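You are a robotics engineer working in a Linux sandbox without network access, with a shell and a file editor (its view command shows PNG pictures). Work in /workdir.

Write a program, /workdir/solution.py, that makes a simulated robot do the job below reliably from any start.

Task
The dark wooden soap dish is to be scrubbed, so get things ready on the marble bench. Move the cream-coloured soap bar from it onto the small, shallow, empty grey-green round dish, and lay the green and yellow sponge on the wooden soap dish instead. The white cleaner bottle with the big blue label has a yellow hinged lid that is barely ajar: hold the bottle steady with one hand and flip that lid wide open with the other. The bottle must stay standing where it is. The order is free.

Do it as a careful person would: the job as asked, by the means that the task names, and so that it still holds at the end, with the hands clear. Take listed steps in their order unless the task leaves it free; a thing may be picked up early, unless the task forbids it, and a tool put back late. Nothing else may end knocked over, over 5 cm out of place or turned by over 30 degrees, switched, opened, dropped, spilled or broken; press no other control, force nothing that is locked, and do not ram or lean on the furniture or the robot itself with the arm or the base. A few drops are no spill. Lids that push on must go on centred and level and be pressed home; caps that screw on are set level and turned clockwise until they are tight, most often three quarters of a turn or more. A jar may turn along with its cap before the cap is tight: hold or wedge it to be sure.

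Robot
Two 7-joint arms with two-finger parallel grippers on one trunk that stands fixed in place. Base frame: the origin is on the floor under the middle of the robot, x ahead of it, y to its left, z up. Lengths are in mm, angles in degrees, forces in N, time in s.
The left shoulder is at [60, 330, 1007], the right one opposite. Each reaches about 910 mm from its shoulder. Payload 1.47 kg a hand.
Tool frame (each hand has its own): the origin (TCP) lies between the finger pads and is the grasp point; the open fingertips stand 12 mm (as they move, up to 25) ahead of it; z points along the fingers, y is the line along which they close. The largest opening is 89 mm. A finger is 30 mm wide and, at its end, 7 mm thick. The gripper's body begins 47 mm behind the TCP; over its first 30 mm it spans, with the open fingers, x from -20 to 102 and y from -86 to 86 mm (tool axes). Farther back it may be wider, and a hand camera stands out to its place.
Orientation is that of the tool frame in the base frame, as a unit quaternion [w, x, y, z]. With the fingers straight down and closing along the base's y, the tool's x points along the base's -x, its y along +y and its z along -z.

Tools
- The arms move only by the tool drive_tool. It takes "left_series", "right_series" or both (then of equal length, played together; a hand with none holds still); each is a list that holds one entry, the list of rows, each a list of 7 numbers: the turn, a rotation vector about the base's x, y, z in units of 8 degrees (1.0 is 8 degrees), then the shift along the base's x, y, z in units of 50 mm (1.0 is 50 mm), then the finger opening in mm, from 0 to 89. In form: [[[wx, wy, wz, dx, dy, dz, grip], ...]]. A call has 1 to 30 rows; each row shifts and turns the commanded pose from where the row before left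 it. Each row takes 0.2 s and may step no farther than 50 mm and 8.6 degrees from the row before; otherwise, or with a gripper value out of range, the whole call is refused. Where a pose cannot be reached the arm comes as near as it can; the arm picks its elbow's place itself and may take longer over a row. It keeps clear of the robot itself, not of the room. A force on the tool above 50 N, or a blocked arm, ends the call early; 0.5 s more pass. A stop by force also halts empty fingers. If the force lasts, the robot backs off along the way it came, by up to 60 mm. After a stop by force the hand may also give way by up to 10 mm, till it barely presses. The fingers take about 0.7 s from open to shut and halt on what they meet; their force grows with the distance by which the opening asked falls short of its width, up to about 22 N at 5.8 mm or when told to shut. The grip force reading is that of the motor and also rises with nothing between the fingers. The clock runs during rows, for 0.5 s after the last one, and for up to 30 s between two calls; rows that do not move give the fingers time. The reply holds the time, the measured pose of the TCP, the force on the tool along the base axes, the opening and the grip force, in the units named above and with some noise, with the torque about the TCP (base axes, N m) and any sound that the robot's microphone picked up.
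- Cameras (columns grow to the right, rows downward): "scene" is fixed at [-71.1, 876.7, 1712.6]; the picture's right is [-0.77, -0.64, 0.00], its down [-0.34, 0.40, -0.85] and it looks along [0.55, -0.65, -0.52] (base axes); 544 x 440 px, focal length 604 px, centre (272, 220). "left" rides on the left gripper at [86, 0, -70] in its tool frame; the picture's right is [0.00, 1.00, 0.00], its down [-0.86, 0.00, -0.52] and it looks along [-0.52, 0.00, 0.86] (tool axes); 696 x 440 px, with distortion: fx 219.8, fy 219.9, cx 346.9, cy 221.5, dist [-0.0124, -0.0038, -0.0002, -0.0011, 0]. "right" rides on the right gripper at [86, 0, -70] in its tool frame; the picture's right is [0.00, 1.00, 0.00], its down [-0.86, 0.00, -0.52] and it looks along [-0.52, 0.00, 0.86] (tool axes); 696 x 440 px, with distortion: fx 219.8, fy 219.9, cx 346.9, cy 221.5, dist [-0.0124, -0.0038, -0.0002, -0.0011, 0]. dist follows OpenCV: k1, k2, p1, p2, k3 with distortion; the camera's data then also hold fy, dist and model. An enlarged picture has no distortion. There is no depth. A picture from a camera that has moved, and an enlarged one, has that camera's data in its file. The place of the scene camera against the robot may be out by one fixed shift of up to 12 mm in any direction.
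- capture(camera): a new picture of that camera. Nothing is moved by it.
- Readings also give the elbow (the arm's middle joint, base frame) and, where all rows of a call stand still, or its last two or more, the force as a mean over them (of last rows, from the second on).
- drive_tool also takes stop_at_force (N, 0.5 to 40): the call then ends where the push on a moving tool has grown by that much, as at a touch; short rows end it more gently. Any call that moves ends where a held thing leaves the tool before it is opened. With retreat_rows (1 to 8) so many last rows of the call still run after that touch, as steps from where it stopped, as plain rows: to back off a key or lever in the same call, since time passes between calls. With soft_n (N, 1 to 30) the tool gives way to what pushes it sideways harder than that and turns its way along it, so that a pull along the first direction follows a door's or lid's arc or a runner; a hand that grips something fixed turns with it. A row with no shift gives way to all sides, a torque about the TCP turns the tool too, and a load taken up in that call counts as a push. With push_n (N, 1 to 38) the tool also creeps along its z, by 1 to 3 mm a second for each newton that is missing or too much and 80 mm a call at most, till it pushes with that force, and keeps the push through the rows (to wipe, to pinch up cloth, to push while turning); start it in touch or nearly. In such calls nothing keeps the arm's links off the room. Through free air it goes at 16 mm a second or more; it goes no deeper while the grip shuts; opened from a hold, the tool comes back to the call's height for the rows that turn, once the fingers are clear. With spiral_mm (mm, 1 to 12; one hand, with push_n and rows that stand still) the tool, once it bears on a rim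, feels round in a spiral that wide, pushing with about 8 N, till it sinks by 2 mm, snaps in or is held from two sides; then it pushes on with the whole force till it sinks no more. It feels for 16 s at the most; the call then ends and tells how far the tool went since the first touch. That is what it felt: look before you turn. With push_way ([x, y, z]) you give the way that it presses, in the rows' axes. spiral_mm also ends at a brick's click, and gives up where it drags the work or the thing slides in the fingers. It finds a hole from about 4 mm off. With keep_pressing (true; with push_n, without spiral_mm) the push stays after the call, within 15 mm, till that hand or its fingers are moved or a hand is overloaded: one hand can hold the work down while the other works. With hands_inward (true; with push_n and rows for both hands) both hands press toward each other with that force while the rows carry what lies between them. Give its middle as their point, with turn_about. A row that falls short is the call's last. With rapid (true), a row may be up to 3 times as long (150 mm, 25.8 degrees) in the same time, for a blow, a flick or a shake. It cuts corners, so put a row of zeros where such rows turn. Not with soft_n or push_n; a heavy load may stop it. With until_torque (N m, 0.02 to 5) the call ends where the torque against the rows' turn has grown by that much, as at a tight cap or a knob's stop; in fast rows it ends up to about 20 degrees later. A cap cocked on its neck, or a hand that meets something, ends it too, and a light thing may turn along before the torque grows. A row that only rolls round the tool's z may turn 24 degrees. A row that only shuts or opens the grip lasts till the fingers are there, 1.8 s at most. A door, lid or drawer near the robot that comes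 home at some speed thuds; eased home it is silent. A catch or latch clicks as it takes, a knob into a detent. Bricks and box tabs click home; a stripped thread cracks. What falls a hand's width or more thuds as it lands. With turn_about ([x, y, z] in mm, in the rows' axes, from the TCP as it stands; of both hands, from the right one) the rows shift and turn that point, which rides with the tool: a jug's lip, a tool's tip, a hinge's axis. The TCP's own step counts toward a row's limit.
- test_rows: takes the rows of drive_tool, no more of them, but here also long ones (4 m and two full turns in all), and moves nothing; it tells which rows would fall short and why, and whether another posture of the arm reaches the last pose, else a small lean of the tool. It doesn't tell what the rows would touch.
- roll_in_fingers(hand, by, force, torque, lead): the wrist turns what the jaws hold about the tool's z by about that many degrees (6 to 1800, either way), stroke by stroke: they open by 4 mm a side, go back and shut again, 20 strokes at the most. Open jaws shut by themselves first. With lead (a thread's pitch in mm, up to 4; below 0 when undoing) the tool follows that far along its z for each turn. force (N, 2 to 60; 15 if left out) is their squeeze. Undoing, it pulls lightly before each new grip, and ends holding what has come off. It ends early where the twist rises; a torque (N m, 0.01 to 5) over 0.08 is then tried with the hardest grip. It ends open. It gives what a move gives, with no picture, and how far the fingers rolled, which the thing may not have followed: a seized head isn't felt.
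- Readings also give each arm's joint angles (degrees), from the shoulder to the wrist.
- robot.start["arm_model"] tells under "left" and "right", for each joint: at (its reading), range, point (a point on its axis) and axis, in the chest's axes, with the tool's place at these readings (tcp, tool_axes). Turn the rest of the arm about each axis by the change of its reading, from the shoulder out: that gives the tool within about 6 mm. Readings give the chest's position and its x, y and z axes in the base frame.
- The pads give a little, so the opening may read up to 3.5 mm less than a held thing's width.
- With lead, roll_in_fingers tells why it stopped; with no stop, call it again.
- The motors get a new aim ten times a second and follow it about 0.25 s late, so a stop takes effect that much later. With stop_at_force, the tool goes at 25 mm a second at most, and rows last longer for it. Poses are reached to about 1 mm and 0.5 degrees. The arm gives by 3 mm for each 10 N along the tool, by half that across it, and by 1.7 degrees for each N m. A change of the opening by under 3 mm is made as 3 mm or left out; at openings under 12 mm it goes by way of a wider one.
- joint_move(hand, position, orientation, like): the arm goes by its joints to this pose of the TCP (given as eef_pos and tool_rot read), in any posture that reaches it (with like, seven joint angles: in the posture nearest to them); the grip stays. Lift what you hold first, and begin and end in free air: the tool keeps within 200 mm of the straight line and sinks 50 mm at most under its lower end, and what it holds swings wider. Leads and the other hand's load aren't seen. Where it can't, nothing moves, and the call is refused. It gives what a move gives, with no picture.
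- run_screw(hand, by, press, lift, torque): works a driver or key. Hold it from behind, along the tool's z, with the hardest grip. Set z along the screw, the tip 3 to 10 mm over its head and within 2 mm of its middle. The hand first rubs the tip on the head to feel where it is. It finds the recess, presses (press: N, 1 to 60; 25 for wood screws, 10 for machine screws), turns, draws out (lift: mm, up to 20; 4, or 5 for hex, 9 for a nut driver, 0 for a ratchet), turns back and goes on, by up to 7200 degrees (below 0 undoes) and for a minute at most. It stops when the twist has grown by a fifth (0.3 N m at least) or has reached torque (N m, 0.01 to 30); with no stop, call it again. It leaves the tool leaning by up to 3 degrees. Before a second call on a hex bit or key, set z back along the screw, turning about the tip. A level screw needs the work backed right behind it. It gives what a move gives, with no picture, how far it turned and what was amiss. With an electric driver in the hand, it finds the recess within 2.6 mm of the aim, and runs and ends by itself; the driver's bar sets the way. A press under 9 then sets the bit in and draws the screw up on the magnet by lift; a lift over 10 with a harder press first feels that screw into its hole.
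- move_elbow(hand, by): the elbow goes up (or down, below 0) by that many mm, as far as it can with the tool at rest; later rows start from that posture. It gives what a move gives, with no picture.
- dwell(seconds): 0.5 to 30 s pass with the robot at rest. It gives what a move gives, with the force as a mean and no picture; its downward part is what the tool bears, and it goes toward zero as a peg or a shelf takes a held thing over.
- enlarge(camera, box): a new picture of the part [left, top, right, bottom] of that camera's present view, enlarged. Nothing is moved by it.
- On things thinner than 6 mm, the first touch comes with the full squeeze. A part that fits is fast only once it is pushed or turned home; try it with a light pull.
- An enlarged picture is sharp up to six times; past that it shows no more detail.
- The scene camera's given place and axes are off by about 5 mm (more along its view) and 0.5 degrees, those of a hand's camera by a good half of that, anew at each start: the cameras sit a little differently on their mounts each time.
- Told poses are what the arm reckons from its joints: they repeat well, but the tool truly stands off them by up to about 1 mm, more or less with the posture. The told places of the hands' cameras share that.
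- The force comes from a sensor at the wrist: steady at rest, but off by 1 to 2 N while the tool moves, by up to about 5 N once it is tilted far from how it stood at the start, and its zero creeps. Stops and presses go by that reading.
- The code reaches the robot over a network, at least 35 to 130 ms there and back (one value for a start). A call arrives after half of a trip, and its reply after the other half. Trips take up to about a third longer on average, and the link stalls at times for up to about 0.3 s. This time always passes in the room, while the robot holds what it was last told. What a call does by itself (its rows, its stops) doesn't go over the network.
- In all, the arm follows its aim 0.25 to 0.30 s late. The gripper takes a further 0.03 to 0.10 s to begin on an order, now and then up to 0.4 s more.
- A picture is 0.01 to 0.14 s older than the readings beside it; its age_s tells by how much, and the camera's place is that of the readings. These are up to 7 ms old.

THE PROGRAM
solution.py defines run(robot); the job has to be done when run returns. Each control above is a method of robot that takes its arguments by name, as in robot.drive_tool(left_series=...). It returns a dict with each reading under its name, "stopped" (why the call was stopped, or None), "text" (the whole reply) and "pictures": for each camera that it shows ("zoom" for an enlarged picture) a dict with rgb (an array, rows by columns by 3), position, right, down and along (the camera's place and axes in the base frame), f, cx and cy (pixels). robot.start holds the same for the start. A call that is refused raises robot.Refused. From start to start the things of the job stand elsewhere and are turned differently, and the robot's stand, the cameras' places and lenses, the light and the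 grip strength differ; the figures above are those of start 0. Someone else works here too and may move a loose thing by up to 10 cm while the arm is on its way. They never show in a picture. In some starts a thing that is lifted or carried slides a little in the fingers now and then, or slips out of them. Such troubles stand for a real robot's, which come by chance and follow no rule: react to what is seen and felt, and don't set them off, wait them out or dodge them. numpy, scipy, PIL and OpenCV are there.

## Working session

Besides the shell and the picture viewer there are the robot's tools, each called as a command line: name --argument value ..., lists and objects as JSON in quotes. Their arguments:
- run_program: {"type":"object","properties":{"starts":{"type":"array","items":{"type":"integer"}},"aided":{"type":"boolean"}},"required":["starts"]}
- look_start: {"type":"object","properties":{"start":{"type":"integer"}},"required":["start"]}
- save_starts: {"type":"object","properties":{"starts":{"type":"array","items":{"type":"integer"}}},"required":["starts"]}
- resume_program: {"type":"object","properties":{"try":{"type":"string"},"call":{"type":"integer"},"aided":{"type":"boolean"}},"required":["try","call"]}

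Start 0 reads:
t: 0.0
left_eef_pos: [306.2, 94.0, 1249.0]
left_tool_rot: [0.0, 0.0, 1.0, 0.0]
left_force: [0.0, 0.0, 0.0]
left_moment: [0.0, 0.0, 0.0]
left_gripper_width: 88.7
left_grasp_force: 0.0
left_joint angles: [44.4, -15.7, -0.5, 85.2, -0.1, 110.5, -136.1]
left_elbow: [40.1, 349.9, 1303.1]
right_eef_pos: [298.7, -114.9, 1298.4]
right_tool_rot: [0.0, 0.0, 1.0, -0.001]
right_force: [0.0, 0.0, 0.0]
right_moment: [0.0, 0.0, 0.0]
right_gripper_width: 88.7
right_grasp_force: 0.0
right_joint angles: [38.1, -12.2, 2.9, 71.6, 0.7, 120.6, -138.7]
right_elbow: [50.0, -334.0, 1304.0]
chest position: [-0.2, 0.0, 1007.0]
chest axes: [[1.0, 0.0, 0.0], [0.0, 1.0, 0.0], [0.0, 0.0, 1.0]]
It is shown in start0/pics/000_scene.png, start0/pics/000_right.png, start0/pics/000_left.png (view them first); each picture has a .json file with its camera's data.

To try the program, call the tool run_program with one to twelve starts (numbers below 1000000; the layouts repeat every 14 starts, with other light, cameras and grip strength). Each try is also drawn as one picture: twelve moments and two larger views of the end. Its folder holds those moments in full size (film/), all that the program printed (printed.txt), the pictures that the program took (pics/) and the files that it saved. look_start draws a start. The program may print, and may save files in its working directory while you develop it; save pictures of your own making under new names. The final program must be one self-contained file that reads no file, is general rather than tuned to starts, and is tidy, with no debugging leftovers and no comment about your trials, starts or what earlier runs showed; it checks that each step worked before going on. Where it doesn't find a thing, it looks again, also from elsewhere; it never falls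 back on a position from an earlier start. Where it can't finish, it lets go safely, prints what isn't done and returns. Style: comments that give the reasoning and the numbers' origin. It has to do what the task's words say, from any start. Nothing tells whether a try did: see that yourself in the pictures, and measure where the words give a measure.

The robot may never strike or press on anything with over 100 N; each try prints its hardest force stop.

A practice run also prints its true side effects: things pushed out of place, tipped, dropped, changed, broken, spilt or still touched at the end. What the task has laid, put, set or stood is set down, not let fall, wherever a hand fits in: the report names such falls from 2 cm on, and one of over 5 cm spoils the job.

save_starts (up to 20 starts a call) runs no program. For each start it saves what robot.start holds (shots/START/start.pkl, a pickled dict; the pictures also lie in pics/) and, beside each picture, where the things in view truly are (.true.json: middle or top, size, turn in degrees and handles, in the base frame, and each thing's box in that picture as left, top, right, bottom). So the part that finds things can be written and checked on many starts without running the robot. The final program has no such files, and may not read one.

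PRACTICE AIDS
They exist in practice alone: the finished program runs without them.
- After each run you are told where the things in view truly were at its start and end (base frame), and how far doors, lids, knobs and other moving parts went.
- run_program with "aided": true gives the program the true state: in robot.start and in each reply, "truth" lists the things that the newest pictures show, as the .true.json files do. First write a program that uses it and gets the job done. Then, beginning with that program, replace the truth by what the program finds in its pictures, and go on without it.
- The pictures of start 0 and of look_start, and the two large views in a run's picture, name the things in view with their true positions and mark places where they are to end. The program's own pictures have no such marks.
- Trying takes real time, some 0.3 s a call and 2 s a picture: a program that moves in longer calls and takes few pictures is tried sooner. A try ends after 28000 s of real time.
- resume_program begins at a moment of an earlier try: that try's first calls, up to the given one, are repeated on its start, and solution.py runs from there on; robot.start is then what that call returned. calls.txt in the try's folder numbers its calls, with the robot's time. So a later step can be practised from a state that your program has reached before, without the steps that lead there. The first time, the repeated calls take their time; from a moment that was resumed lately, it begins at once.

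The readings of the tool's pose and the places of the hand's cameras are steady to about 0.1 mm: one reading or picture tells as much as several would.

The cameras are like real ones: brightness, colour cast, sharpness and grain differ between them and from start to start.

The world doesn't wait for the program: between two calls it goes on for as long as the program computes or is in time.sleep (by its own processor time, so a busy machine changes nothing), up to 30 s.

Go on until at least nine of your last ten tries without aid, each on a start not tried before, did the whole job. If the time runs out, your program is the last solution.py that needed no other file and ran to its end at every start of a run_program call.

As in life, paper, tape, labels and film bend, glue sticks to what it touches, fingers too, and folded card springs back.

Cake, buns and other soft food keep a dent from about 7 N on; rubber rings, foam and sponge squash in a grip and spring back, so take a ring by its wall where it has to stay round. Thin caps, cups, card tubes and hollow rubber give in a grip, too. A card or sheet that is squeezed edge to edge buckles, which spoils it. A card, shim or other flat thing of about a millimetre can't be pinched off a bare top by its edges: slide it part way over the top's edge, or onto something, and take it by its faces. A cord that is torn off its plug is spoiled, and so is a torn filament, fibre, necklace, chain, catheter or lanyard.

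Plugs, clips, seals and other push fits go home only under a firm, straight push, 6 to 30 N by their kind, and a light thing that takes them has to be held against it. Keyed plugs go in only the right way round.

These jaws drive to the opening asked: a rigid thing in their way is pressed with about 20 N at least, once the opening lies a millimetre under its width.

```bash
cd /workdir; ls -laR . | head -50; for f in start0/pics/*.json; do echo $f; cat $f; echo; done; nproc; free -g; python3 -c "import cv2,scipy,numpy,sys;print(cv2.__version__,scipy.__version__,numpy.__version__,sys.version)"
```

```text
.:
total 16
drwxr-xr-x  4 agent agent 4096 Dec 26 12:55 .
drwxr-xr-x 22 root  root  4096 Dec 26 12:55 ..
drwxr-xr-x  2 agent agent 4096 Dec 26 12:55 pics
drwxr-xr-x  3 agent agent 4096 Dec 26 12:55 start0

./pics:
total 8
drwxr-xr-x 2 agent agent 4096 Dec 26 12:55 .
drwxr-xr-x 4 agent agent 4096 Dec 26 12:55 ..

./start0:
total 12
drwxr-xr-x 3 agent agent 4096 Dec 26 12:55 .
drwxr-xr-x 4 agent agent 4096 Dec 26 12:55 ..
drwxr-xr-x 2 agent agent 4096 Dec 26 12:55 pics

./start0/pics:
total 1056
drwxr-xr-x 2 agent agent   4096 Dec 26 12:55 .
drwxr-xr-x 3 agent agent   4096 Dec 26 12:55 ..
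-rw-r--r-- 1 agent agent    274 Jan  1  1970 000_left.json
-rw-r--r-- 1 agent agent 385109 Jan  1  1970 000_left.png
-rw-r--r-- 1 agent agent    273 Jan  1  1970 000_right.json
-rw-r--r-- 1 agent agent 369045 Jan  1  1970 000_right.png
-rw-r--r-- 1 agent agent    197 Jan  1  1970 000_scene.json
-rw-r--r-- 1 agent agent 295386 Jan  1  1970 000_scene.png
start0/pics/000_left.json
{"position": [219.4, 94.2, 1319.0], "right": [0.0012, 1.0, 0.0006], "down": [0.8559, -0.0014, 0.5172], "along": [0.5172, -0.0001, -0.8559], "f": 219.8, "cx": 346.9, "cy": 221.5, "fy": 219.9, "dist": [-0.0124, -0.0038, -0.0002, -0.0011, 0], "model": "radial", "age_s": 0.037}
start0/pics/000_right.json
{"position": [211.3, -115.5, 1368.8], "right": [0.0007, 1.0, 0.0], "down": [0.8557, -0.0006, 0.5175], "along": [0.5175, -0.0003, -0.8557], "f": 219.8, "cx": 346.9, "cy": 221.5, "fy": 219.9, "dist": [-0.0124, -0.0038, -0.0002, -0.0011, 0], "model": "radial", "age_s": 0.032}
start0/pics/000_scene.json
{"position": [-71.1, 876.7, 1712.6], "right": [-0.7665, -0.6423, 0.0], "down": [-0.3368, 0.4019, -0.8515], "along": [0.5469, -0.6526, -0.5244], "f": 604.4, "cx": 272.0, "cy": 220.0, "age_s": 0.067}
2
               total        used        free      shared  buff/cache   available
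Mem:               3           0           3           0           0           3
Swap:              0           0           0
4.12.0 1.16.1 2.3.5 3.13.15 (main, Aug  5 2026, 12:25:43) [GCC 15.3.0]
```

View /workdir/start0/pics/000_scene.png

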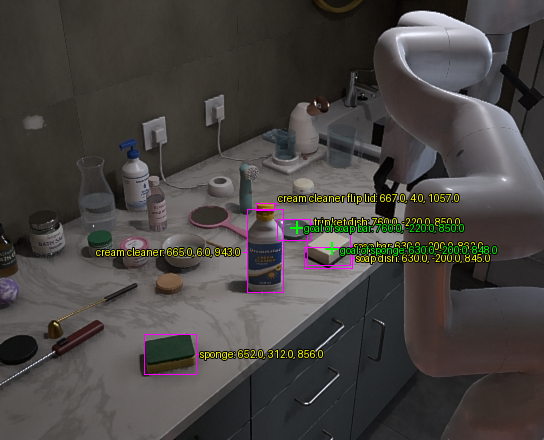

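View /workdir/start0/pics/000_left.png

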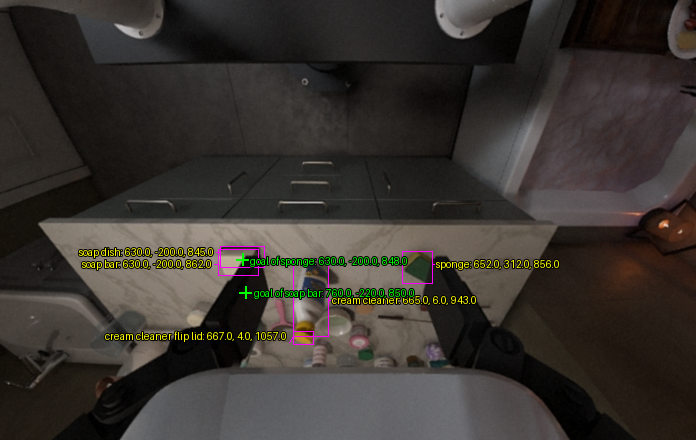

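View /workdir/start0/pics/000_right.png

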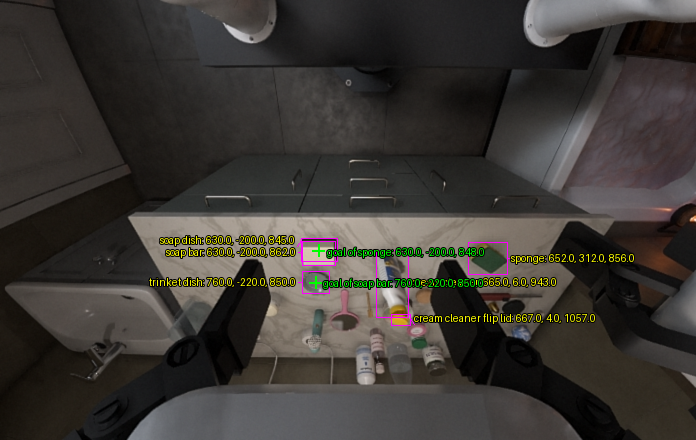

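save_starts --starts '[0,1,2,3,4,5,6,7,8,9,10,11,12,13]'

```text
shots/0: start.pkl, pics/000_scene.true.json, pics/000_right.true.json, pics/000_left.true.json
shots/1: start.pkl, pics/000_scene.true.json, pics/000_right.true.json, pics/000_left.true.json
shots/2: start.pkl, pics/000_scene.true.json, pics/000_right.true.json, pics/000_left.true.json
shots/3: start.pkl, pics/000_scene.true.json, pics/000_right.true.json, pics/000_left.true.json
shots/4: start.pkl, pics/000_scene.true.json, pics/000_right.true.json, pics/000_left.true.json
shots/5: start.pkl, pics/000_scene.true.json, pics/000_right.true.json, pics/000_left.true.json
shots/6: start.pkl, pics/000_scene.true.json, pics/000_right.true.json, pics/000_left.true.json
shots/7: start.pkl, pics/000_scene.true.json, pics/000_right.true.json, pics/000_left.true.json
shots/8: start.pkl, pics/000_scene.true.json, pics/000_right.true.json, pics/000_left.true.json
shots/9: start.pkl, pics/000_scene.true.json, pics/000_right.true.json, pics/000_left.true.json
shots/10: start.pkl, pics/000_scene.true.json, pics/000_right.true.json, pics/000_left.true.json
shots/11: start.pkl, pics/000_scene.true.json, pics/000_right.true.json, pics/000_left.true.json
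shots/12: start.pkl, pics/000_scene.true.json, pics/000_right.true.json, pics/000_left.true.json
shots/13: start.pkl, pics/000_scene.true.json, pics/000_right.true.json, pics/000_left.true.json
```

```bash
cd /workdir; ls shots/0 shots/0/pics; cat shots/0/pics/000_scene.true.json; echo; python3 -c "
import pickle
s=pickle.load(open('shots/0/start.pkl','rb'))
for k,v in s.items():
    if k=='pictures':
        for c,p in v.items(): print(c,{a:(b.shape if a=='rgb' else b) for a,b in p.items()})
    else: print(k,':',v)
"
```

```text
shots/0:
pics
start.pkl

shots/0/pics:
000_left.json
000_left.png
000_left.true.json
000_right.json
000_right.png
000_right.true.json
000_scene.json
000_scene.png
000_scene.true.json
{"time_s": 0.0, "things": [{"name": "soap bar", "centre": [630.0, -200.0, 862.0], "size": [68.0, 93.0, 34.0], "yaw": 0.0, "tilt": 0, "foot_top_z": [845.0, 879.0], "box": [307, 230, 350, 265]}, {"name": "trinket dish", "centre": [760.0, -220.0, 850.0], "size": [90.0, 88.0, 20.0], "yaw": 0.0, "tilt": 0, "foot_top_z": [840.0, 860.0], "box": [277, 219, 310, 240]}, {"name": "sponge", "centre": [652.0, 312.0, 856.0], "corners": [[652.0, 366.0, 843.0], [602.0, 291.0, 843.0], [652.0, 258.0, 857.0], [702.0, 333.0, 869.0]], "top_z": 872.0, "box": [144, 334, 196, 374]}, {"name": "soap dish", "centre": [630.0, -200.0, 845.0], "size": [80.0, 105.0, 10.0], "yaw": 0.0, "tilt": 0, "foot_top_z": [840.0, 850.0], "box": [304, 247, 352, 268]}, {"name": "cream cleaner", "centre": [665.0, 6.0, 943.0], "size": [80.0, 46.0, 205.0], "yaw": -136.0, "tilt": 0, "foot_top_z": [840.0, 1045.0], "box": [247, 209, 283, 292]}, {"name": "cream cleaner flip lid", "centre": [667.0, 4.0, 1057.0], "handles": [[652.0, 20.0, 1061.0]], "moves": "turns", "axis": [0.72, 0.69, 0.0], "pivot": [679.0, -8.0, 1047.0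], "now": 20.0, "shut_open": [0.0, 150.0], "box": [256, 203, 274, 210]}]}
stopped : None
text : t: 0.0
left_eef_pos: [306.2, 94.0, 1249.0]
left_tool_rot: [0.0, 0.0, 1.0, 0.0]
left_force: [0.0, 0.0, 0.0]
left_moment: [0.0, 0.0, 0.0]
left_gripper_width: 88.7
left_grasp_force: 0.0
left_joint angles: [44.4, -15.7, -0.5, 85.2, -0.1, 110.5, -136.1]
left_elbow: [40.1, 349.9, 1303.1]
right_eef_pos: [298.7, -114.9, 1298.4]
right_tool_rot: [0.0, 0.0, 1.0, -0.001]
right_force: [0.0, 0.0, 0.0]
right_moment: [0.0, 0.0, 0.0]
right_gripper_width: 88.7
right_grasp_force: 0.0
right_joint angles: [38.1, -12.2, 2.9, 71.6, 0.7, 120.6, -138.7]
right_elbow: [50.0, -334.0, 1304.0]
chest position: [-0.2, 0.0, 1007.0]
chest axes: [[1.0, 0.0, 0.0], [0.0, 1.0, 0.0], [0.0, 0.0, 1.0]]
t : 0.0
left_eef_pos : [306.2, 94.0, 1249.0]
left_tool_rot : [0.0, 0.0, 1.0, 0.0]
left_force : [0.0, 0.0, 0.0]
left_moment : [0.0, 0.0, 0.0]
left_gripper_width : 88.7
left_grasp_force : 0.0
left_joint angles : [44.4, -15.7, -0.5, 85.2, -0.1, 110.5, -136.1]
left_elbow : [40.1, 349.9, 1303.1]
right_eef_pos : [298.7, -114.9, 1298.4]
right_tool_rot : [0.0, 0.0, 1.0, -0.001]
right_force : [0.0, 0.0, 0.0]
right_moment : [0.0, 0.0, 0.0]
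right_gripper_width : 88.7
right_grasp_force : 0.0
right_joint angles : [38.1, -12.2, 2.9, 71.6, 0.7, 120.6, -138.7]
right_elbow : [50.0, -334.0, 1304.0]
chest position : [-0.2, 0.0, 1007.0]
chest axes : [[1.0, 0.0, 0.0], [0.0, 1.0, 0.0], [0.0, 0.0, 1.0]]
scene {'position': array([ -71.1,  876.7, 1712.6]), 'right': array([-0.7665, -0.6423,  0.    ]), 'down': array([-0.3368,  0.4019, -0.8515]), 'along': array([ 0.5469, -0.6526, -0.5244]), 'f': 604.4, 'cx': 272.0, 'cy': 220.0, 'age_s': 0.067, 'rgb': (440, 544, 3)}
right {'position': array([ 211.3, -115.5, 1368.8]), 'right': array([7.e-04, 1.e+00, 0.e+00]), 'down': array([ 8.557e-01, -6.000e-04,  5.175e-01]), 'along': array([ 5.175e-01, -3.000e-04, -8.557e-01]), 'f': 219.8, 'cx': 346.9, 'cy': 221.5, 'fy': 219.9, 'dist': array([-0.0124, -0.0038, -0.0002, -0.0011,  0.    ]), 'model': 'radial', 'age_s': 0.032, 'rgb': (440, 696, 3)}
left {'position': array([ 219.4,   94.2, 1319. ]), 'right': array([1.2e-03, 1.0e+00, 6.0e-04]), 'down': array([ 0.8559, -0.0014,  0.5172]), 'along': array([ 5.172e-01, -1.000e-04, -8.559e-01]), 'f': 219.8, 'cx': 346.9, 'cy': 221.5, 'fy': 219.9, 'dist': array([-0.0124, -0.0038, -0.0002, -0.0011,  0.    ]), 'model': 'radial', 'age_s': 0.037, 'rgb': (440, 696, 3)}
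arm_model : {'left': {'at': [44.41, -15.72, -0.46, 85.21, -0.12, 110.49, -136.1], 'range': [[-175.0, 175.0], [-116.0, 118.0], [-175.0, 175.0], [-3.0, 181.0], [-175.0, 175.0], [-95.0, 178.0], [-175.0, 175.0]], 'point': [[60.0, 330.0, 0.0], [60.0, 330.0, 0.0], [3.3, 385.5, 282.0], [39.7, 350.5, 296.3], [251.3, 146.9, 488.8], [251.3, 146.9, 488.8], [306.1, 94.2, 391.8]], 'axis': [[0.0, 0.0, -1.0], [0.6998, 0.7144, 0.0], [0.1935, -0.1896, -0.9626], [0.6943, 0.7197, -0.0022], [-0.6747, 0.6497, -0.3503], [0.6937, 0.7202, -0.0002], [0.0, 0.0003, 1.0]], 'slides': [False, False, False, False, False, False, False], 'tcp': [306.1, 94.1, 242.0], 'tool_axes': [[-1.0, 0.0005, 0.0], [0.0005, 1.0, -0.0003], [0.0, -0.0003, -1.0]]}, 'right': {'at': [38.07, -12.17, 2.93, 71.62, 0.66, 120.56, -138.74], 'range': [[-175.0, 175.0], [-116.0, 118.0], [-175.0, 175.0], [-3.0, 181.0], [-175.0, 175.0], [-95.0, 178.0], [-175.0, 175.0]], 'point': [[60.0, -330.0, 0.0], [60.0, -330.0, 0.0], [11.4, -368.1, 286.4], [50.1, -334.4, 297.5], [241.5, -164.9, 538.2], [241.5, -164.9, 538.2], [298.7, -114.9, 441.2]], 'axis': [[0.0, 0.0, 1.0], [-0.6166, 0.7873, 0.0], [-0.1659, -0.1299, 0.9775], [-0.6551, 0.7555, -0.0108], [0.6472, 0.5685, 0.508], [-0.6595, 0.7517, -0.0009], [0.0002, -0.001, -1.0]], 'slides': [False, False, False, False, False, False, False], 'tcp': [298.7, -115.0, 291.4], 'tool_axes': [[-1.0, -0.0001, -0.0002], [-0.0001, 1.0, -0.001], [0.0002, -0.001, -1.0]]}}
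```

```bash
cd /workdir; cat > tru.py <<'E'
import json,pickle,sys
import numpy as np
def truth(s):
    d={}
    for c in ('scene','left','right'):
        for t in json.load(open(f'shots/{s}/pics/000_{c}.true.json'))['things']:
            d.setdefault(t['name'],dict(t,seen=[]))['seen'].append(c)
    return d
if __name__=='__main__':
  for s in map(int,sys.argv[1:]):
    st=pickle.load(open(f'shots/{s}/start.pkl','rb'))
    print('==',s,st['left_eef_pos'],st['right_eef_pos'],st['chest position'],st['pictures']['scene']['position'],st['pictures']['scene']['f'], st['pictures']['left']['f'])
    for n,t in sorted(truth(s).items()):
        print('  ',n,{k:v for k,v in t.items() if k not in('name','box','tilt','moves','shut_open')})
E
python3 tru.py $(seq 0 13)
python3 -c "
from PIL import Image
for c,(w,h) in dict(scene=(544,440),left=(696,440),right=(696,440)).items():
  for part in (0,1):
    ims=[Image.open(f'shots/{s}/pics/000_{c}.png') for s in range(part*7,part*7+7)]
    M=Image.new('RGB',(w*3,h*3))
    for i,im in enumerate(ims): M.paste(im,((i%3)*w,(i//3)*h))
    M.save(f'/tmp/m_{c}{part}.png')
"
```

```text
== 0 [306.2, 94.0, 1249.0] [298.7, -114.9, 1298.4] [-0.2, 0.0, 1007.0] [ -71.1  876.7 1712.6] 604.4 219.8
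   cream cleaner {'centre': [665.0, 6.0, 943.0], 'size': [80.0, 46.0, 205.0], 'yaw': -136.0, 'foot_top_z': [840.0, 1045.0], 'seen': ['scene', 'left', 'right']}
   cream cleaner flip lid {'centre': [667.0, 4.0, 1057.0], 'handles': [[652.0, 20.0, 1061.0]], 'axis': [0.72, 0.69, 0.0], 'pivot': [679.0, -8.0, 1047.0], 'now': 20.0, 'seen': ['scene', 'left', 'right']}
   soap bar {'centre': [630.0, -200.0, 862.0], 'size': [68.0, 93.0, 34.0], 'yaw': 0.0, 'foot_top_z': [845.0, 879.0], 'seen': ['scene', 'left', 'right']}
   soap dish {'centre': [630.0, -200.0, 845.0], 'size': [80.0, 105.0, 10.0], 'yaw': 0.0, 'foot_top_z': [840.0, 850.0], 'seen': ['scene', 'left', 'right']}
   sponge {'centre': [652.0, 312.0, 856.0], 'corners': [[652.0, 366.0, 843.0], [602.0, 291.0, 843.0], [652.0, 258.0, 857.0], [702.0, 333.0, 869.0]], 'top_z': 872.0, 'seen': ['scene', 'left', 'right']}
   trinket dish {'centre': [760.0, -220.0, 850.0], 'size': [90.0, 88.0, 20.0], 'yaw': 0.0, 'foot_top_z': [840.0, 860.0], 'seen': ['scene', 'left', 'right']}
== 1 [295.3, 125.2, 1307.3] [348.6, -177.9, 1245.2] [0.0, -0.1, 1006.9] [ 585.8 -731.4 1570.8] 447.3 219.8
   cream cleaner {'centre': [702.0, 47.0, 943.0], 'size': [80.0, 46.0, 205.0], 'yaw': -85.0, 'foot_top_z': [840.0, 1045.0], 'seen': ['scene', 'left', 'right']}
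   cream cleaner flip lid {'centre': [704.0, 47.0, 1057.0], 'handles': [[683.0, 45.0, 1061.0]], 'axis': [-0.09, 1.0, 0.0], 'pivot': [722.0, 49.0, 1047.0], 'now': 20.0, 'seen': ['scene', 'left', 'right']}
   soap bar {'centre': [680.0, -200.0, 862.0], 'size': [68.0, 93.0, 34.0], 'yaw': 0.0, 'foot_top_z': [845.0, 879.0], 'seen': ['scene', 'left', 'right']}
   soap dish {'centre': [680.0, -200.0, 845.0], 'size': [80.0, 105.0, 10.0], 'yaw': 0.0, 'foot_top_z': [840.0, 850.0], 'seen': ['scene', 'left', 'right']}
   sponge {'centre': [671.0, 310.0, 856.0], 'corners': [[643.0, 356.0, 869.0], [618.0, 302.0, 857.0], [699.0, 264.0, 843.0], [724.0, 318.0, 857.0]], 'top_z': 872.0, 'seen': ['scene', 'left', 'right']}
   trinket dish {'centre': [817.0, -279.0, 850.0], 'size': [90.0, 88.0, 20.0], 'yaw': -10.0, 'foot_top_z': [840.0, 860.0], 'seen': ['scene', 'left', 'right']}
== 2 [291.3, 132.8, 1298.9] [312.4, -70.4, 1288.1] [0.1, 0.0, 1007.0] [ 705.8  491.9 1735.7] 482.5 219.8
   cream cleaner {'centre': [759.0, 141.0, 943.0], 'size': [80.0, 46.0, 205.0], 'yaw': -74.0, 'foot_top_z': [840.0, 1045.0], 'seen': ['scene', 'left', 'right']}
   cream cleaner flip lid {'centre': [761.0, 142.0, 1057.0], 'handles': [[740.0, 136.0, 1061.0]], 'axis': [-0.28, 0.96, 0.0], 'pivot': [778.0, 147.0, 1047.0], 'now': 20.0, 'seen': ['scene', 'left', 'right']}
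   soap bar {'centre': [630.0, -150.0, 862.0], 'size': [68.0, 93.0, 34.0], 'yaw': 0.0, 'foot_top_z': [845.0, 879.0], 'seen': ['scene', 'left', 'right']}
   soap dish {'centre': [630.0, -150.0, 845.0], 'size': [80.0, 105.0, 10.0], 'yaw': 0.0, 'foot_top_z': [840.0, 850.0], 'seen': ['scene', 'left', 'right']}
   sponge {'centre': [564.0, 215.0, 856.0], 'corners': [[581.0, 266.0, 857.0], [510.0, 211.0, 843.0], [547.0, 164.0, 857.0], [618.0, 219.0, 869.0]], 'top_z': 872.0, 'seen': ['scene', 'left', 'right']}
   trinket dish {'centre': [790.0, -220.0, 850.0], 'size': [90.0, 88.0, 20.0], 'yaw': 61.0, 'foot_top_z': [840.0, 860.0], 'seen': ['scene', 'left', 'right']}
== 3 [298.4, 116.3, 1274.5] [297.7, -119.3, 1260.8] [-0.1, 0.1, 1007.1] [ 433.1 -658.3 1685.8] 494.9 219.8
   cream cleaner {'centre': [626.0, -2.0, 943.0], 'size': [80.0, 46.0, 205.0], 'yaw': 42.0, 'foot_top_z': [840.0, 1045.0], 'seen': ['scene', 'left', 'right']}
   cream cleaner flip lid {'centre': [625.0, 0.0, 1057.0], 'handles': [[639.0, -16.0, 1061.0]], 'axis': [-0.74, -0.67, 0.0], 'pivot': [613.0, 13.0, 1047.0], 'now': 20.0, 'seen': ['scene', 'left', 'right']}
   soap bar {'centre': [630.0, -250.0, 862.0], 'size': [68.0, 93.0, 34.0], 'yaw': 0.0, 'foot_top_z': [845.0, 879.0], 'seen': ['scene', 'left', 'right']}
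   soap dish {'centre': [630.0, -250.0, 845.0], 'size': [80.0, 105.0, 10.0], 'yaw': 0.0, 'foot_top_z': [840.0, 850.0], 'seen': ['scene', 'left', 'right']}
   sponge {'centre': [641.0, 232.0, 856.0], 'corners': [[640.0, 286.0, 869.0], [591.0, 252.0, 843.0], [642.0, 178.0, 843.0], [691.0, 212.0, 857.0]], 'top_z': 872.0, 'seen': ['scene', 'left', 'right']}
   trinket dish {'centre': [782.0, -317.0, 850.0], 'size': [90.0, 88.0, 20.0], 'yaw': 29.0, 'foot_top_z': [840.0, 860.0], 'seen': ['scene', 'left', 'right']}
== 4 [285.3, 144.6, 1293.1] [300.0, -112.2, 1298.9] [-0.2, -0.0, 1006.9] [ 431.5 -751.4 1515.7] 487.9 219.8
   cream cleaner {'centre': [568.0, 111.0, 943.0], 'size': [80.0, 46.0, 205.0], 'yaw': -9.0, 'foot_top_z': [840.0, 1045.0], 'seen': ['scene', 'left', 'right']}
   cream cleaner flip lid {'centre': [568.0, 113.0, 1057.0], 'handles': [[565.0, 92.0, 1061.0]], 'axis': [-0.99, 0.16, 0.0], 'pivot': [571.0, 131.0, 1047.0], 'now': 20.0, 'seen': ['scene', 'left', 'right']}
   soap bar {'centre': [630.0, -200.0, 862.0], 'size': [68.0, 93.0, 34.0], 'yaw': 0.0, 'foot_top_z': [845.0, 879.0], 'seen': ['scene', 'left', 'right']}
   soap dish {'centre': [630.0, -200.0, 845.0], 'size': [80.0, 105.0, 10.0], 'yaw': 0.0, 'foot_top_z': [840.0, 850.0], 'seen': ['scene', 'left', 'right']}
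   sponge {'centre': [799.0, 246.0, 856.0], 'corners': [[817.0, 297.0, 843.0], [745.0, 243.0, 857.0], [781.0, 195.0, 843.0], [853.0, 249.0, 843.0]], 'top_z': 872.0, 'seen': ['scene', 'left', 'right']}
   trinket dish {'centre': [760.0, -220.0, 850.0], 'size': [90.0, 88.0, 20.0], 'yaw': 0.0, 'foot_top_z': [840.0, 860.0], 'seen': ['scene', 'left', 'right']}
== 5 [386.7, 60.6, 1198.1] [322.4, -221.6, 1273.9] [-0.1, 0.1, 1007.0] [1078.4  162.9 1689.4] 491.5 219.8
   cream cleaner {'centre': [695.0, -80.0, 943.0], 'size': [80.0, 46.0, 205.0], 'yaw': 71.0, 'foot_top_z': [840.0, 1045.0], 'seen': ['scene', 'left', 'right']}
   cream cleaner flip lid {'centre': [693.0, -79.0, 1057.0], 'handles': [[713.0, -86.0, 1061.0]], 'axis': [-0.32, -0.95, 0.0], 'pivot': [676.0, -74.0, 1047.0], 'now': 20.0, 'seen': ['scene', 'left', 'right']}
   soap bar {'centre': [630.0, -200.0, 862.0], 'size': [68.0, 93.0, 34.0], 'yaw': 0.0, 'foot_top_z': [845.0, 879.0], 'seen': ['scene', 'left', 'right']}
   soap dish {'centre': [630.0, -200.0, 845.0], 'size': [80.0, 105.0, 10.0], 'yaw': 0.0, 'foot_top_z': [840.0, 850.0], 'seen': ['scene', 'left', 'right']}
   sponge {'centre': [598.0, 82.0, 856.0], 'corners': [[566.0, 126.0, 857.0], [546.0, 69.0, 843.0], [630.0, 38.0, 843.0], [650.0, 95.0, 843.0]], 'top_z': 872.0, 'seen': ['scene', 'left', 'right']}
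   trinket dish {'centre': [819.0, -274.0, 850.0], 'size': [90.0, 88.0, 20.0], 'yaw': 119.0, 'foot_top_z': [840.0, 860.0], 'seen': ['scene', 'left', 'right']}
== 6 [282.9, 149.8, 1295.5] [378.4, -101.4, 1198.0] [0.0, 0.0, 1006.9] [ 935.6  392.8 1733.7] 529.7 219.8
   cream cleaner {'centre': [680.0, 149.0, 943.0], 'size': [80.0, 46.0, 205.0], 'yaw': -83.0, 'foot_top_z': [840.0, 1045.0], 'seen': ['scene', 'left', 'right']}
   cream cleaner flip lid {'centre': [682.0, 149.0, 1057.0], 'handles': [[661.0, 147.0, 1061.0]], 'axis': [-0.13, 0.99, 0.0], 'pivot': [700.0, 152.0, 1047.0], 'now': 20.0, 'seen': ['scene', 'left', 'right']}
   soap bar {'centre': [630.0, 0.0, 862.0], 'size': [68.0, 93.0, 34.0], 'yaw': 0.0, 'foot_top_z': [845.0, 879.0], 'seen': ['scene', 'left', 'right']}
   soap dish {'centre': [630.0, 0.0, 845.0], 'size': [80.0, 105.0, 10.0], 'yaw': 0.0, 'foot_top_z': [840.0, 850.0], 'seen': ['scene', 'left', 'right']}
   sponge {'centre': [600.0, 246.0, 856.0], 'corners': [[628.0, 292.0, 843.0], [568.0, 290.0, 857.0], [572.0, 200.0, 869.0], [632.0, 202.0, 843.0]], 'top_z': 872.0, 'seen': ['scene', 'left', 'right']}
   trinket dish {'centre': [779.0, -80.0, 850.0], 'size': [90.0, 88.0, 20.0], 'yaw': 175.0, 'foot_top_z': [840.0, 860.0], 'seen': ['scene', 'left', 'right']}
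== 7 [299.3, 116.4, 1275.6] [301.9, -106.2, 1284.7] [0.0, 0.1, 1006.9] [ 111.5 -586.2 1520.7] 521.9 219.8
   cream cleaner {'centre': [771.0, 13.0, 943.0], 'size': [80.0, 46.0, 205.0], 'yaw': -64.0, 'foot_top_z': [840.0, 1045.0], 'seen': ['scene', 'left', 'right']}
   cream cleaner flip lid {'centre': [773.0, 14.0, 1057.0], 'handles': [[754.0, 4.0, 1061.0]], 'axis': [-0.44, 0.9, 0.0], 'pivot': [789.0, 22.0, 1047.0], 'now': 20.0, 'seen': ['scene', 'left', 'right']}
   soap bar {'centre': [630.0, -200.0, 862.0], 'size': [68.0, 93.0, 34.0], 'yaw': 0.0, 'foot_top_z': [845.0, 879.0], 'seen': ['scene', 'left', 'right']}
   soap dish {'centre': [630.0, -200.0, 845.0], 'size': [80.0, 105.0, 10.0], 'yaw': 0.0, 'foot_top_z': [840.0, 850.0], 'seen': ['scene', 'left', 'right']}
   sponge {'centre': [584.0, 247.0, 856.0], 'corners': [[549.0, 288.0, 843.0], [533.0, 231.0, 857.0], [619.0, 206.0, 869.0], [635.0, 263.0, 843.0]], 'top_z': 872.0, 'seen': ['scene', 'left', 'right']}
   trinket dish {'centre': [761.0, -261.0, 850.0], 'size': [90.0, 88.0, 20.0], 'yaw': 84.0, 'foot_top_z': [840.0, 860.0], 'seen': ['scene', 'left', 'right']}
== 8 [350.3, 175.6, 1247.4] [367.6, -134.9, 1198.1] [0.0, -0.1, 1007.0] [1084.6 -419.3 1645.6] 433.8 219.8
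   cream cleaner {'centre': [625.0, 16.0, 943.0], 'size': [80.0, 46.0, 205.0], 'yaw': -58.0, 'foot_top_z': [840.0, 1045.0], 'seen': ['scene', 'left', 'right']}
   cream cleaner flip lid {'centre': [627.0, 17.0, 1057.0], 'handles': [[608.0, 6.0, 1061.0]], 'axis': [-0.52, 0.85, 0.0], 'pivot': [642.0, 26.0, 1047.0], 'now': 20.0, 'seen': ['scene', 'left', 'right']}
   soap bar {'centre': [630.0, -200.0, 862.0], 'size': [68.0, 93.0, 34.0], 'yaw': 0.0, 'foot_top_z': [845.0, 879.0], 'seen': ['scene', 'left', 'right']}
   soap dish {'centre': [630.0, -200.0, 845.0], 'size': [80.0, 105.0, 10.0], 'yaw': 0.0, 'foot_top_z': [840.0, 850.0], 'seen': ['scene', 'left', 'right']}
   sponge {'centre': [605.0, 267.0, 856.0], 'corners': [[634.0, 312.0, 843.0], [574.0, 311.0, 843.0], [576.0, 222.0, 857.0], [636.0, 223.0, 843.0]], 'top_z': 872.0, 'seen': ['scene', 'left', 'right']}
   trinket dish {'centre': [786.0, -260.0, 850.0], 'size': [90.0, 88.0, 20.0], 'yaw': 41.0, 'foot_top_z': [840.0, 860.0], 'seen': ['scene', 'left', 'right']}
== 9 [347.5, 180.8, 1264.8] [306.0, -97.0, 1290.0] [-0.1, -0.2, 1006.8] [ 133.2 -533.2 1543.4] 519.8 219.8
   cream cleaner {'centre': [641.0, 188.0, 943.0], 'size': [80.0, 46.0, 205.0], 'yaw': -31.0, 'foot_top_z': [840.0, 1045.0], 'seen': ['scene', 'left', 'right']}
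   cream cleaner flip lid {'centre': [642.0, 190.0, 1057.0], 'handles': [[631.0, 171.0, 1061.0]], 'axis': [-0.86, 0.52, 0.0], 'pivot': [651.0, 205.0, 1047.0], 'now': 20.0, 'seen': ['scene', 'left', 'right']}
   soap bar {'centre': [630.0, -150.0, 862.0], 'size': [68.0, 93.0, 34.0], 'yaw': 0.0, 'foot_top_z': [845.0, 879.0], 'seen': ['scene', 'left', 'right']}
   soap dish {'centre': [630.0, -150.0, 845.0], 'size': [80.0, 105.0, 10.0], 'yaw': 0.0, 'foot_top_z': [840.0, 850.0], 'seen': ['scene', 'left', 'right']}
   sponge {'centre': [692.0, 352.0, 856.0], 'corners': [[652.0, 389.0, 869.0], [643.0, 330.0, 843.0], [732.0, 315.0, 843.0], [741.0, 374.0, 843.0]], 'top_z': 872.0, 'seen': ['scene', 'left', 'right']}
   trinket dish {'centre': [807.0, -216.0, 850.0], 'size': [90.0, 88.0, 20.0], 'yaw': -103.0, 'foot_top_z': [840.0, 860.0], 'seen': ['scene', 'left', 'right']}
== 10 [531.3, 54.3, 1197.9] [306.7, -243.0, 1268.3] [-0.0, -0.1, 1007.2] [  971.2 -1025.3  1678.8] 604.4 219.8
   cream cleaner {'centre': [661.0, -122.0, 943.0], 'size': [80.0, 46.0, 205.0], 'yaw': -150.0, 'foot_top_z': [840.0, 1045.0], 'seen': ['scene', 'left', 'right']}
   cream cleaner flip lid {'centre': [662.0, -124.0, 1057.0], 'handles': [[651.0, -105.0, 1061.0]], 'axis': [0.86, 0.5, 0.0], 'pivot': [671.0, -139.0, 1047.0], 'now': 20.0, 'seen': ['scene', 'left', 'right']}
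   soap bar {'centre': [680.0, -250.0, 862.0], 'size': [68.0, 93.0, 34.0], 'yaw': 0.0, 'foot_top_z': [845.0, 879.0], 'seen': ['scene', 'left', 'right']}
   soap dish {'centre': [680.0, -250.0, 845.0], 'size': [80.0, 105.0, 10.0], 'yaw': 0.0, 'foot_top_z': [840.0, 850.0], 'seen': ['scene', 'left', 'right']}
   sponge {'centre': [635.0, 58.0, 856.0], 'corners': [[641.0, 112.0, 857.0], [588.0, 84.0, 843.0], [630.0, 4.0, 843.0], [682.0, 32.0, 843.0]], 'top_z': 872.0, 'seen': ['scene', 'left', 'right']}
   trinket dish {'centre': [810.0, -270.0, 850.0], 'size': [90.0, 88.0, 20.0], 'yaw': 0.0, 'foot_top_z': [840.0, 860.0], 'seen': ['scene', 'left', 'right']}
== 11 [381.8, 86.5, 1198.0] [339.4, -194.1, 1258.6] [0.1, -0.0, 1007.1] [ 705.2 -594.5 1723.8] 498.8 219.8
   cream cleaner {'centre': [691.0, -73.0, 943.0], 'size': [80.0, 46.0, 205.0], 'yaw': 62.0, 'foot_top_z': [840.0, 1045.0], 'seen': ['scene', 'left', 'right']}
   cream cleaner flip lid {'centre': [689.0, -72.0, 1057.0], 'handles': [[708.0, -82.0, 1061.0]], 'axis': [-0.47, -0.88, 0.0], 'pivot': [673.0, -64.0, 1047.0], 'now': 20.0, 'seen': ['scene', 'left', 'right']}
   soap bar {'centre': [630.0, -200.0, 862.0], 'size': [68.0, 93.0, 34.0], 'yaw': 0.0, 'foot_top_z': [845.0, 879.0], 'seen': ['scene', 'left', 'right']}
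   soap dish {'centre': [630.0, -200.0, 845.0], 'size': [80.0, 105.0, 10.0], 'yaw': 0.0, 'foot_top_z': [840.0, 850.0], 'seen': ['scene', 'left', 'right']}
   sponge {'centre': [674.0, 55.0, 856.0], 'corners': [[705.0, 99.0, 843.0], [622.0, 67.0, 843.0], [643.0, 11.0, 843.0], [726.0, 43.0, 869.0]], 'top_z': 872.0, 'seen': ['scene', 'left', 'right']}
   trinket dish {'centre': [822.0, -271.0, 850.0], 'size': [90.0, 88.0, 20.0], 'yaw': -101.0, 'foot_top_z': [840.0, 860.0], 'seen': ['scene', 'left', 'right']}
== 12 [295.9, 122.9, 1271.7] [306.0, -95.0, 1293.5] [0.1, 0.1, 1007.2] [ 736.  -678.3 1629.6] 423.0 219.8
   cream cleaner {'centre': [676.0, 87.0, 943.0], 'size': [80.0, 46.0, 205.0], 'yaw': -82.0, 'foot_top_z': [840.0, 1045.0], 'seen': ['scene', 'left', 'right']}
   cream cleaner flip lid {'centre': [678.0, 87.0, 1057.0], 'handles': [[657.0, 84.0, 1061.0]], 'axis': [-0.14, 0.99, 0.0], 'pivot': [696.0, 90.0, 1047.0], 'now': 20.0, 'seen': ['scene', 'left', 'right']}
   soap bar {'centre': [680.0, -200.0, 862.0], 'size': [68.0, 93.0, 34.0], 'yaw': 0.0, 'foot_top_z': [845.0, 879.0], 'seen': ['scene', 'left', 'right']}
   soap dish {'centre': [680.0, -200.0, 845.0], 'size': [80.0, 105.0, 10.0], 'yaw': 0.0, 'foot_top_z': [840.0, 850.0], 'seen': ['scene', 'left', 'right']}
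   sponge {'centre': [732.0, 320.0, 856.0], 'corners': [[731.0, 374.0, 843.0], [682.0, 339.0, 857.0], [733.0, 266.0, 869.0], [782.0, 300.0, 843.0]], 'top_z': 872.0, 'seen': ['scene', 'left', 'right']}
   trinket dish {'centre': [828.0, -280.0, 850.0], 'size': [90.0, 88.0, 20.0], 'yaw': -12.0, 'foot_top_z': [840.0, 860.0], 'seen': ['scene', 'left', 'right']}
== 13 [351.3, 173.2, 1230.9] [338.3, -197.1, 1250.6] [-0.0, -0.1, 1006.9] [ 697.8 -659.8 1632.2] 432.6 219.8
   cream cleaner {'centre': [571.0, 54.0, 943.0], 'size': [80.0, 46.0, 205.0], 'yaw': 169.0, 'foot_top_z': [840.0, 1045.0], 'seen': ['scene', 'left', 'right']}
   cream cleaner flip lid {'centre': [571.0, 52.0, 1057.0], 'handles': [[575.0, 73.0, 1061.0]], 'axis': [0.98, -0.18, 0.0], 'pivot': [567.0, 34.0, 1047.0], 'now': 20.0, 'seen': ['scene', 'left', 'right']}
   soap bar {'centre': [630.0, -200.0, 862.0], 'size': [68.0, 93.0, 34.0], 'yaw': 0.0, 'foot_top_z': [845.0, 879.0], 'seen': ['scene', 'left', 'right']}
   soap dish {'centre': [630.0, -200.0, 845.0], 'size': [80.0, 105.0, 10.0], 'yaw': 0.0, 'foot_top_z': [840.0, 850.0], 'seen': ['scene', 'left', 'right']}
   sponge {'centre': [727.0, 89.0, 856.0], 'corners': [[713.0, 141.0, 857.0], [684.0, 56.0, 869.0], [741.0, 37.0, 843.0], [770.0, 122.0, 843.0]], 'top_z': 872.0, 'seen': ['scene', 'left', 'right']}
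   trinket dish {'centre': [789.0, -261.0, 850.0], 'size': [90.0, 88.0, 20.0], 'yaw': 160.0, 'foot_top_z': [840.0, 860.0], 'seen': ['scene', 'left', 'right']}
```

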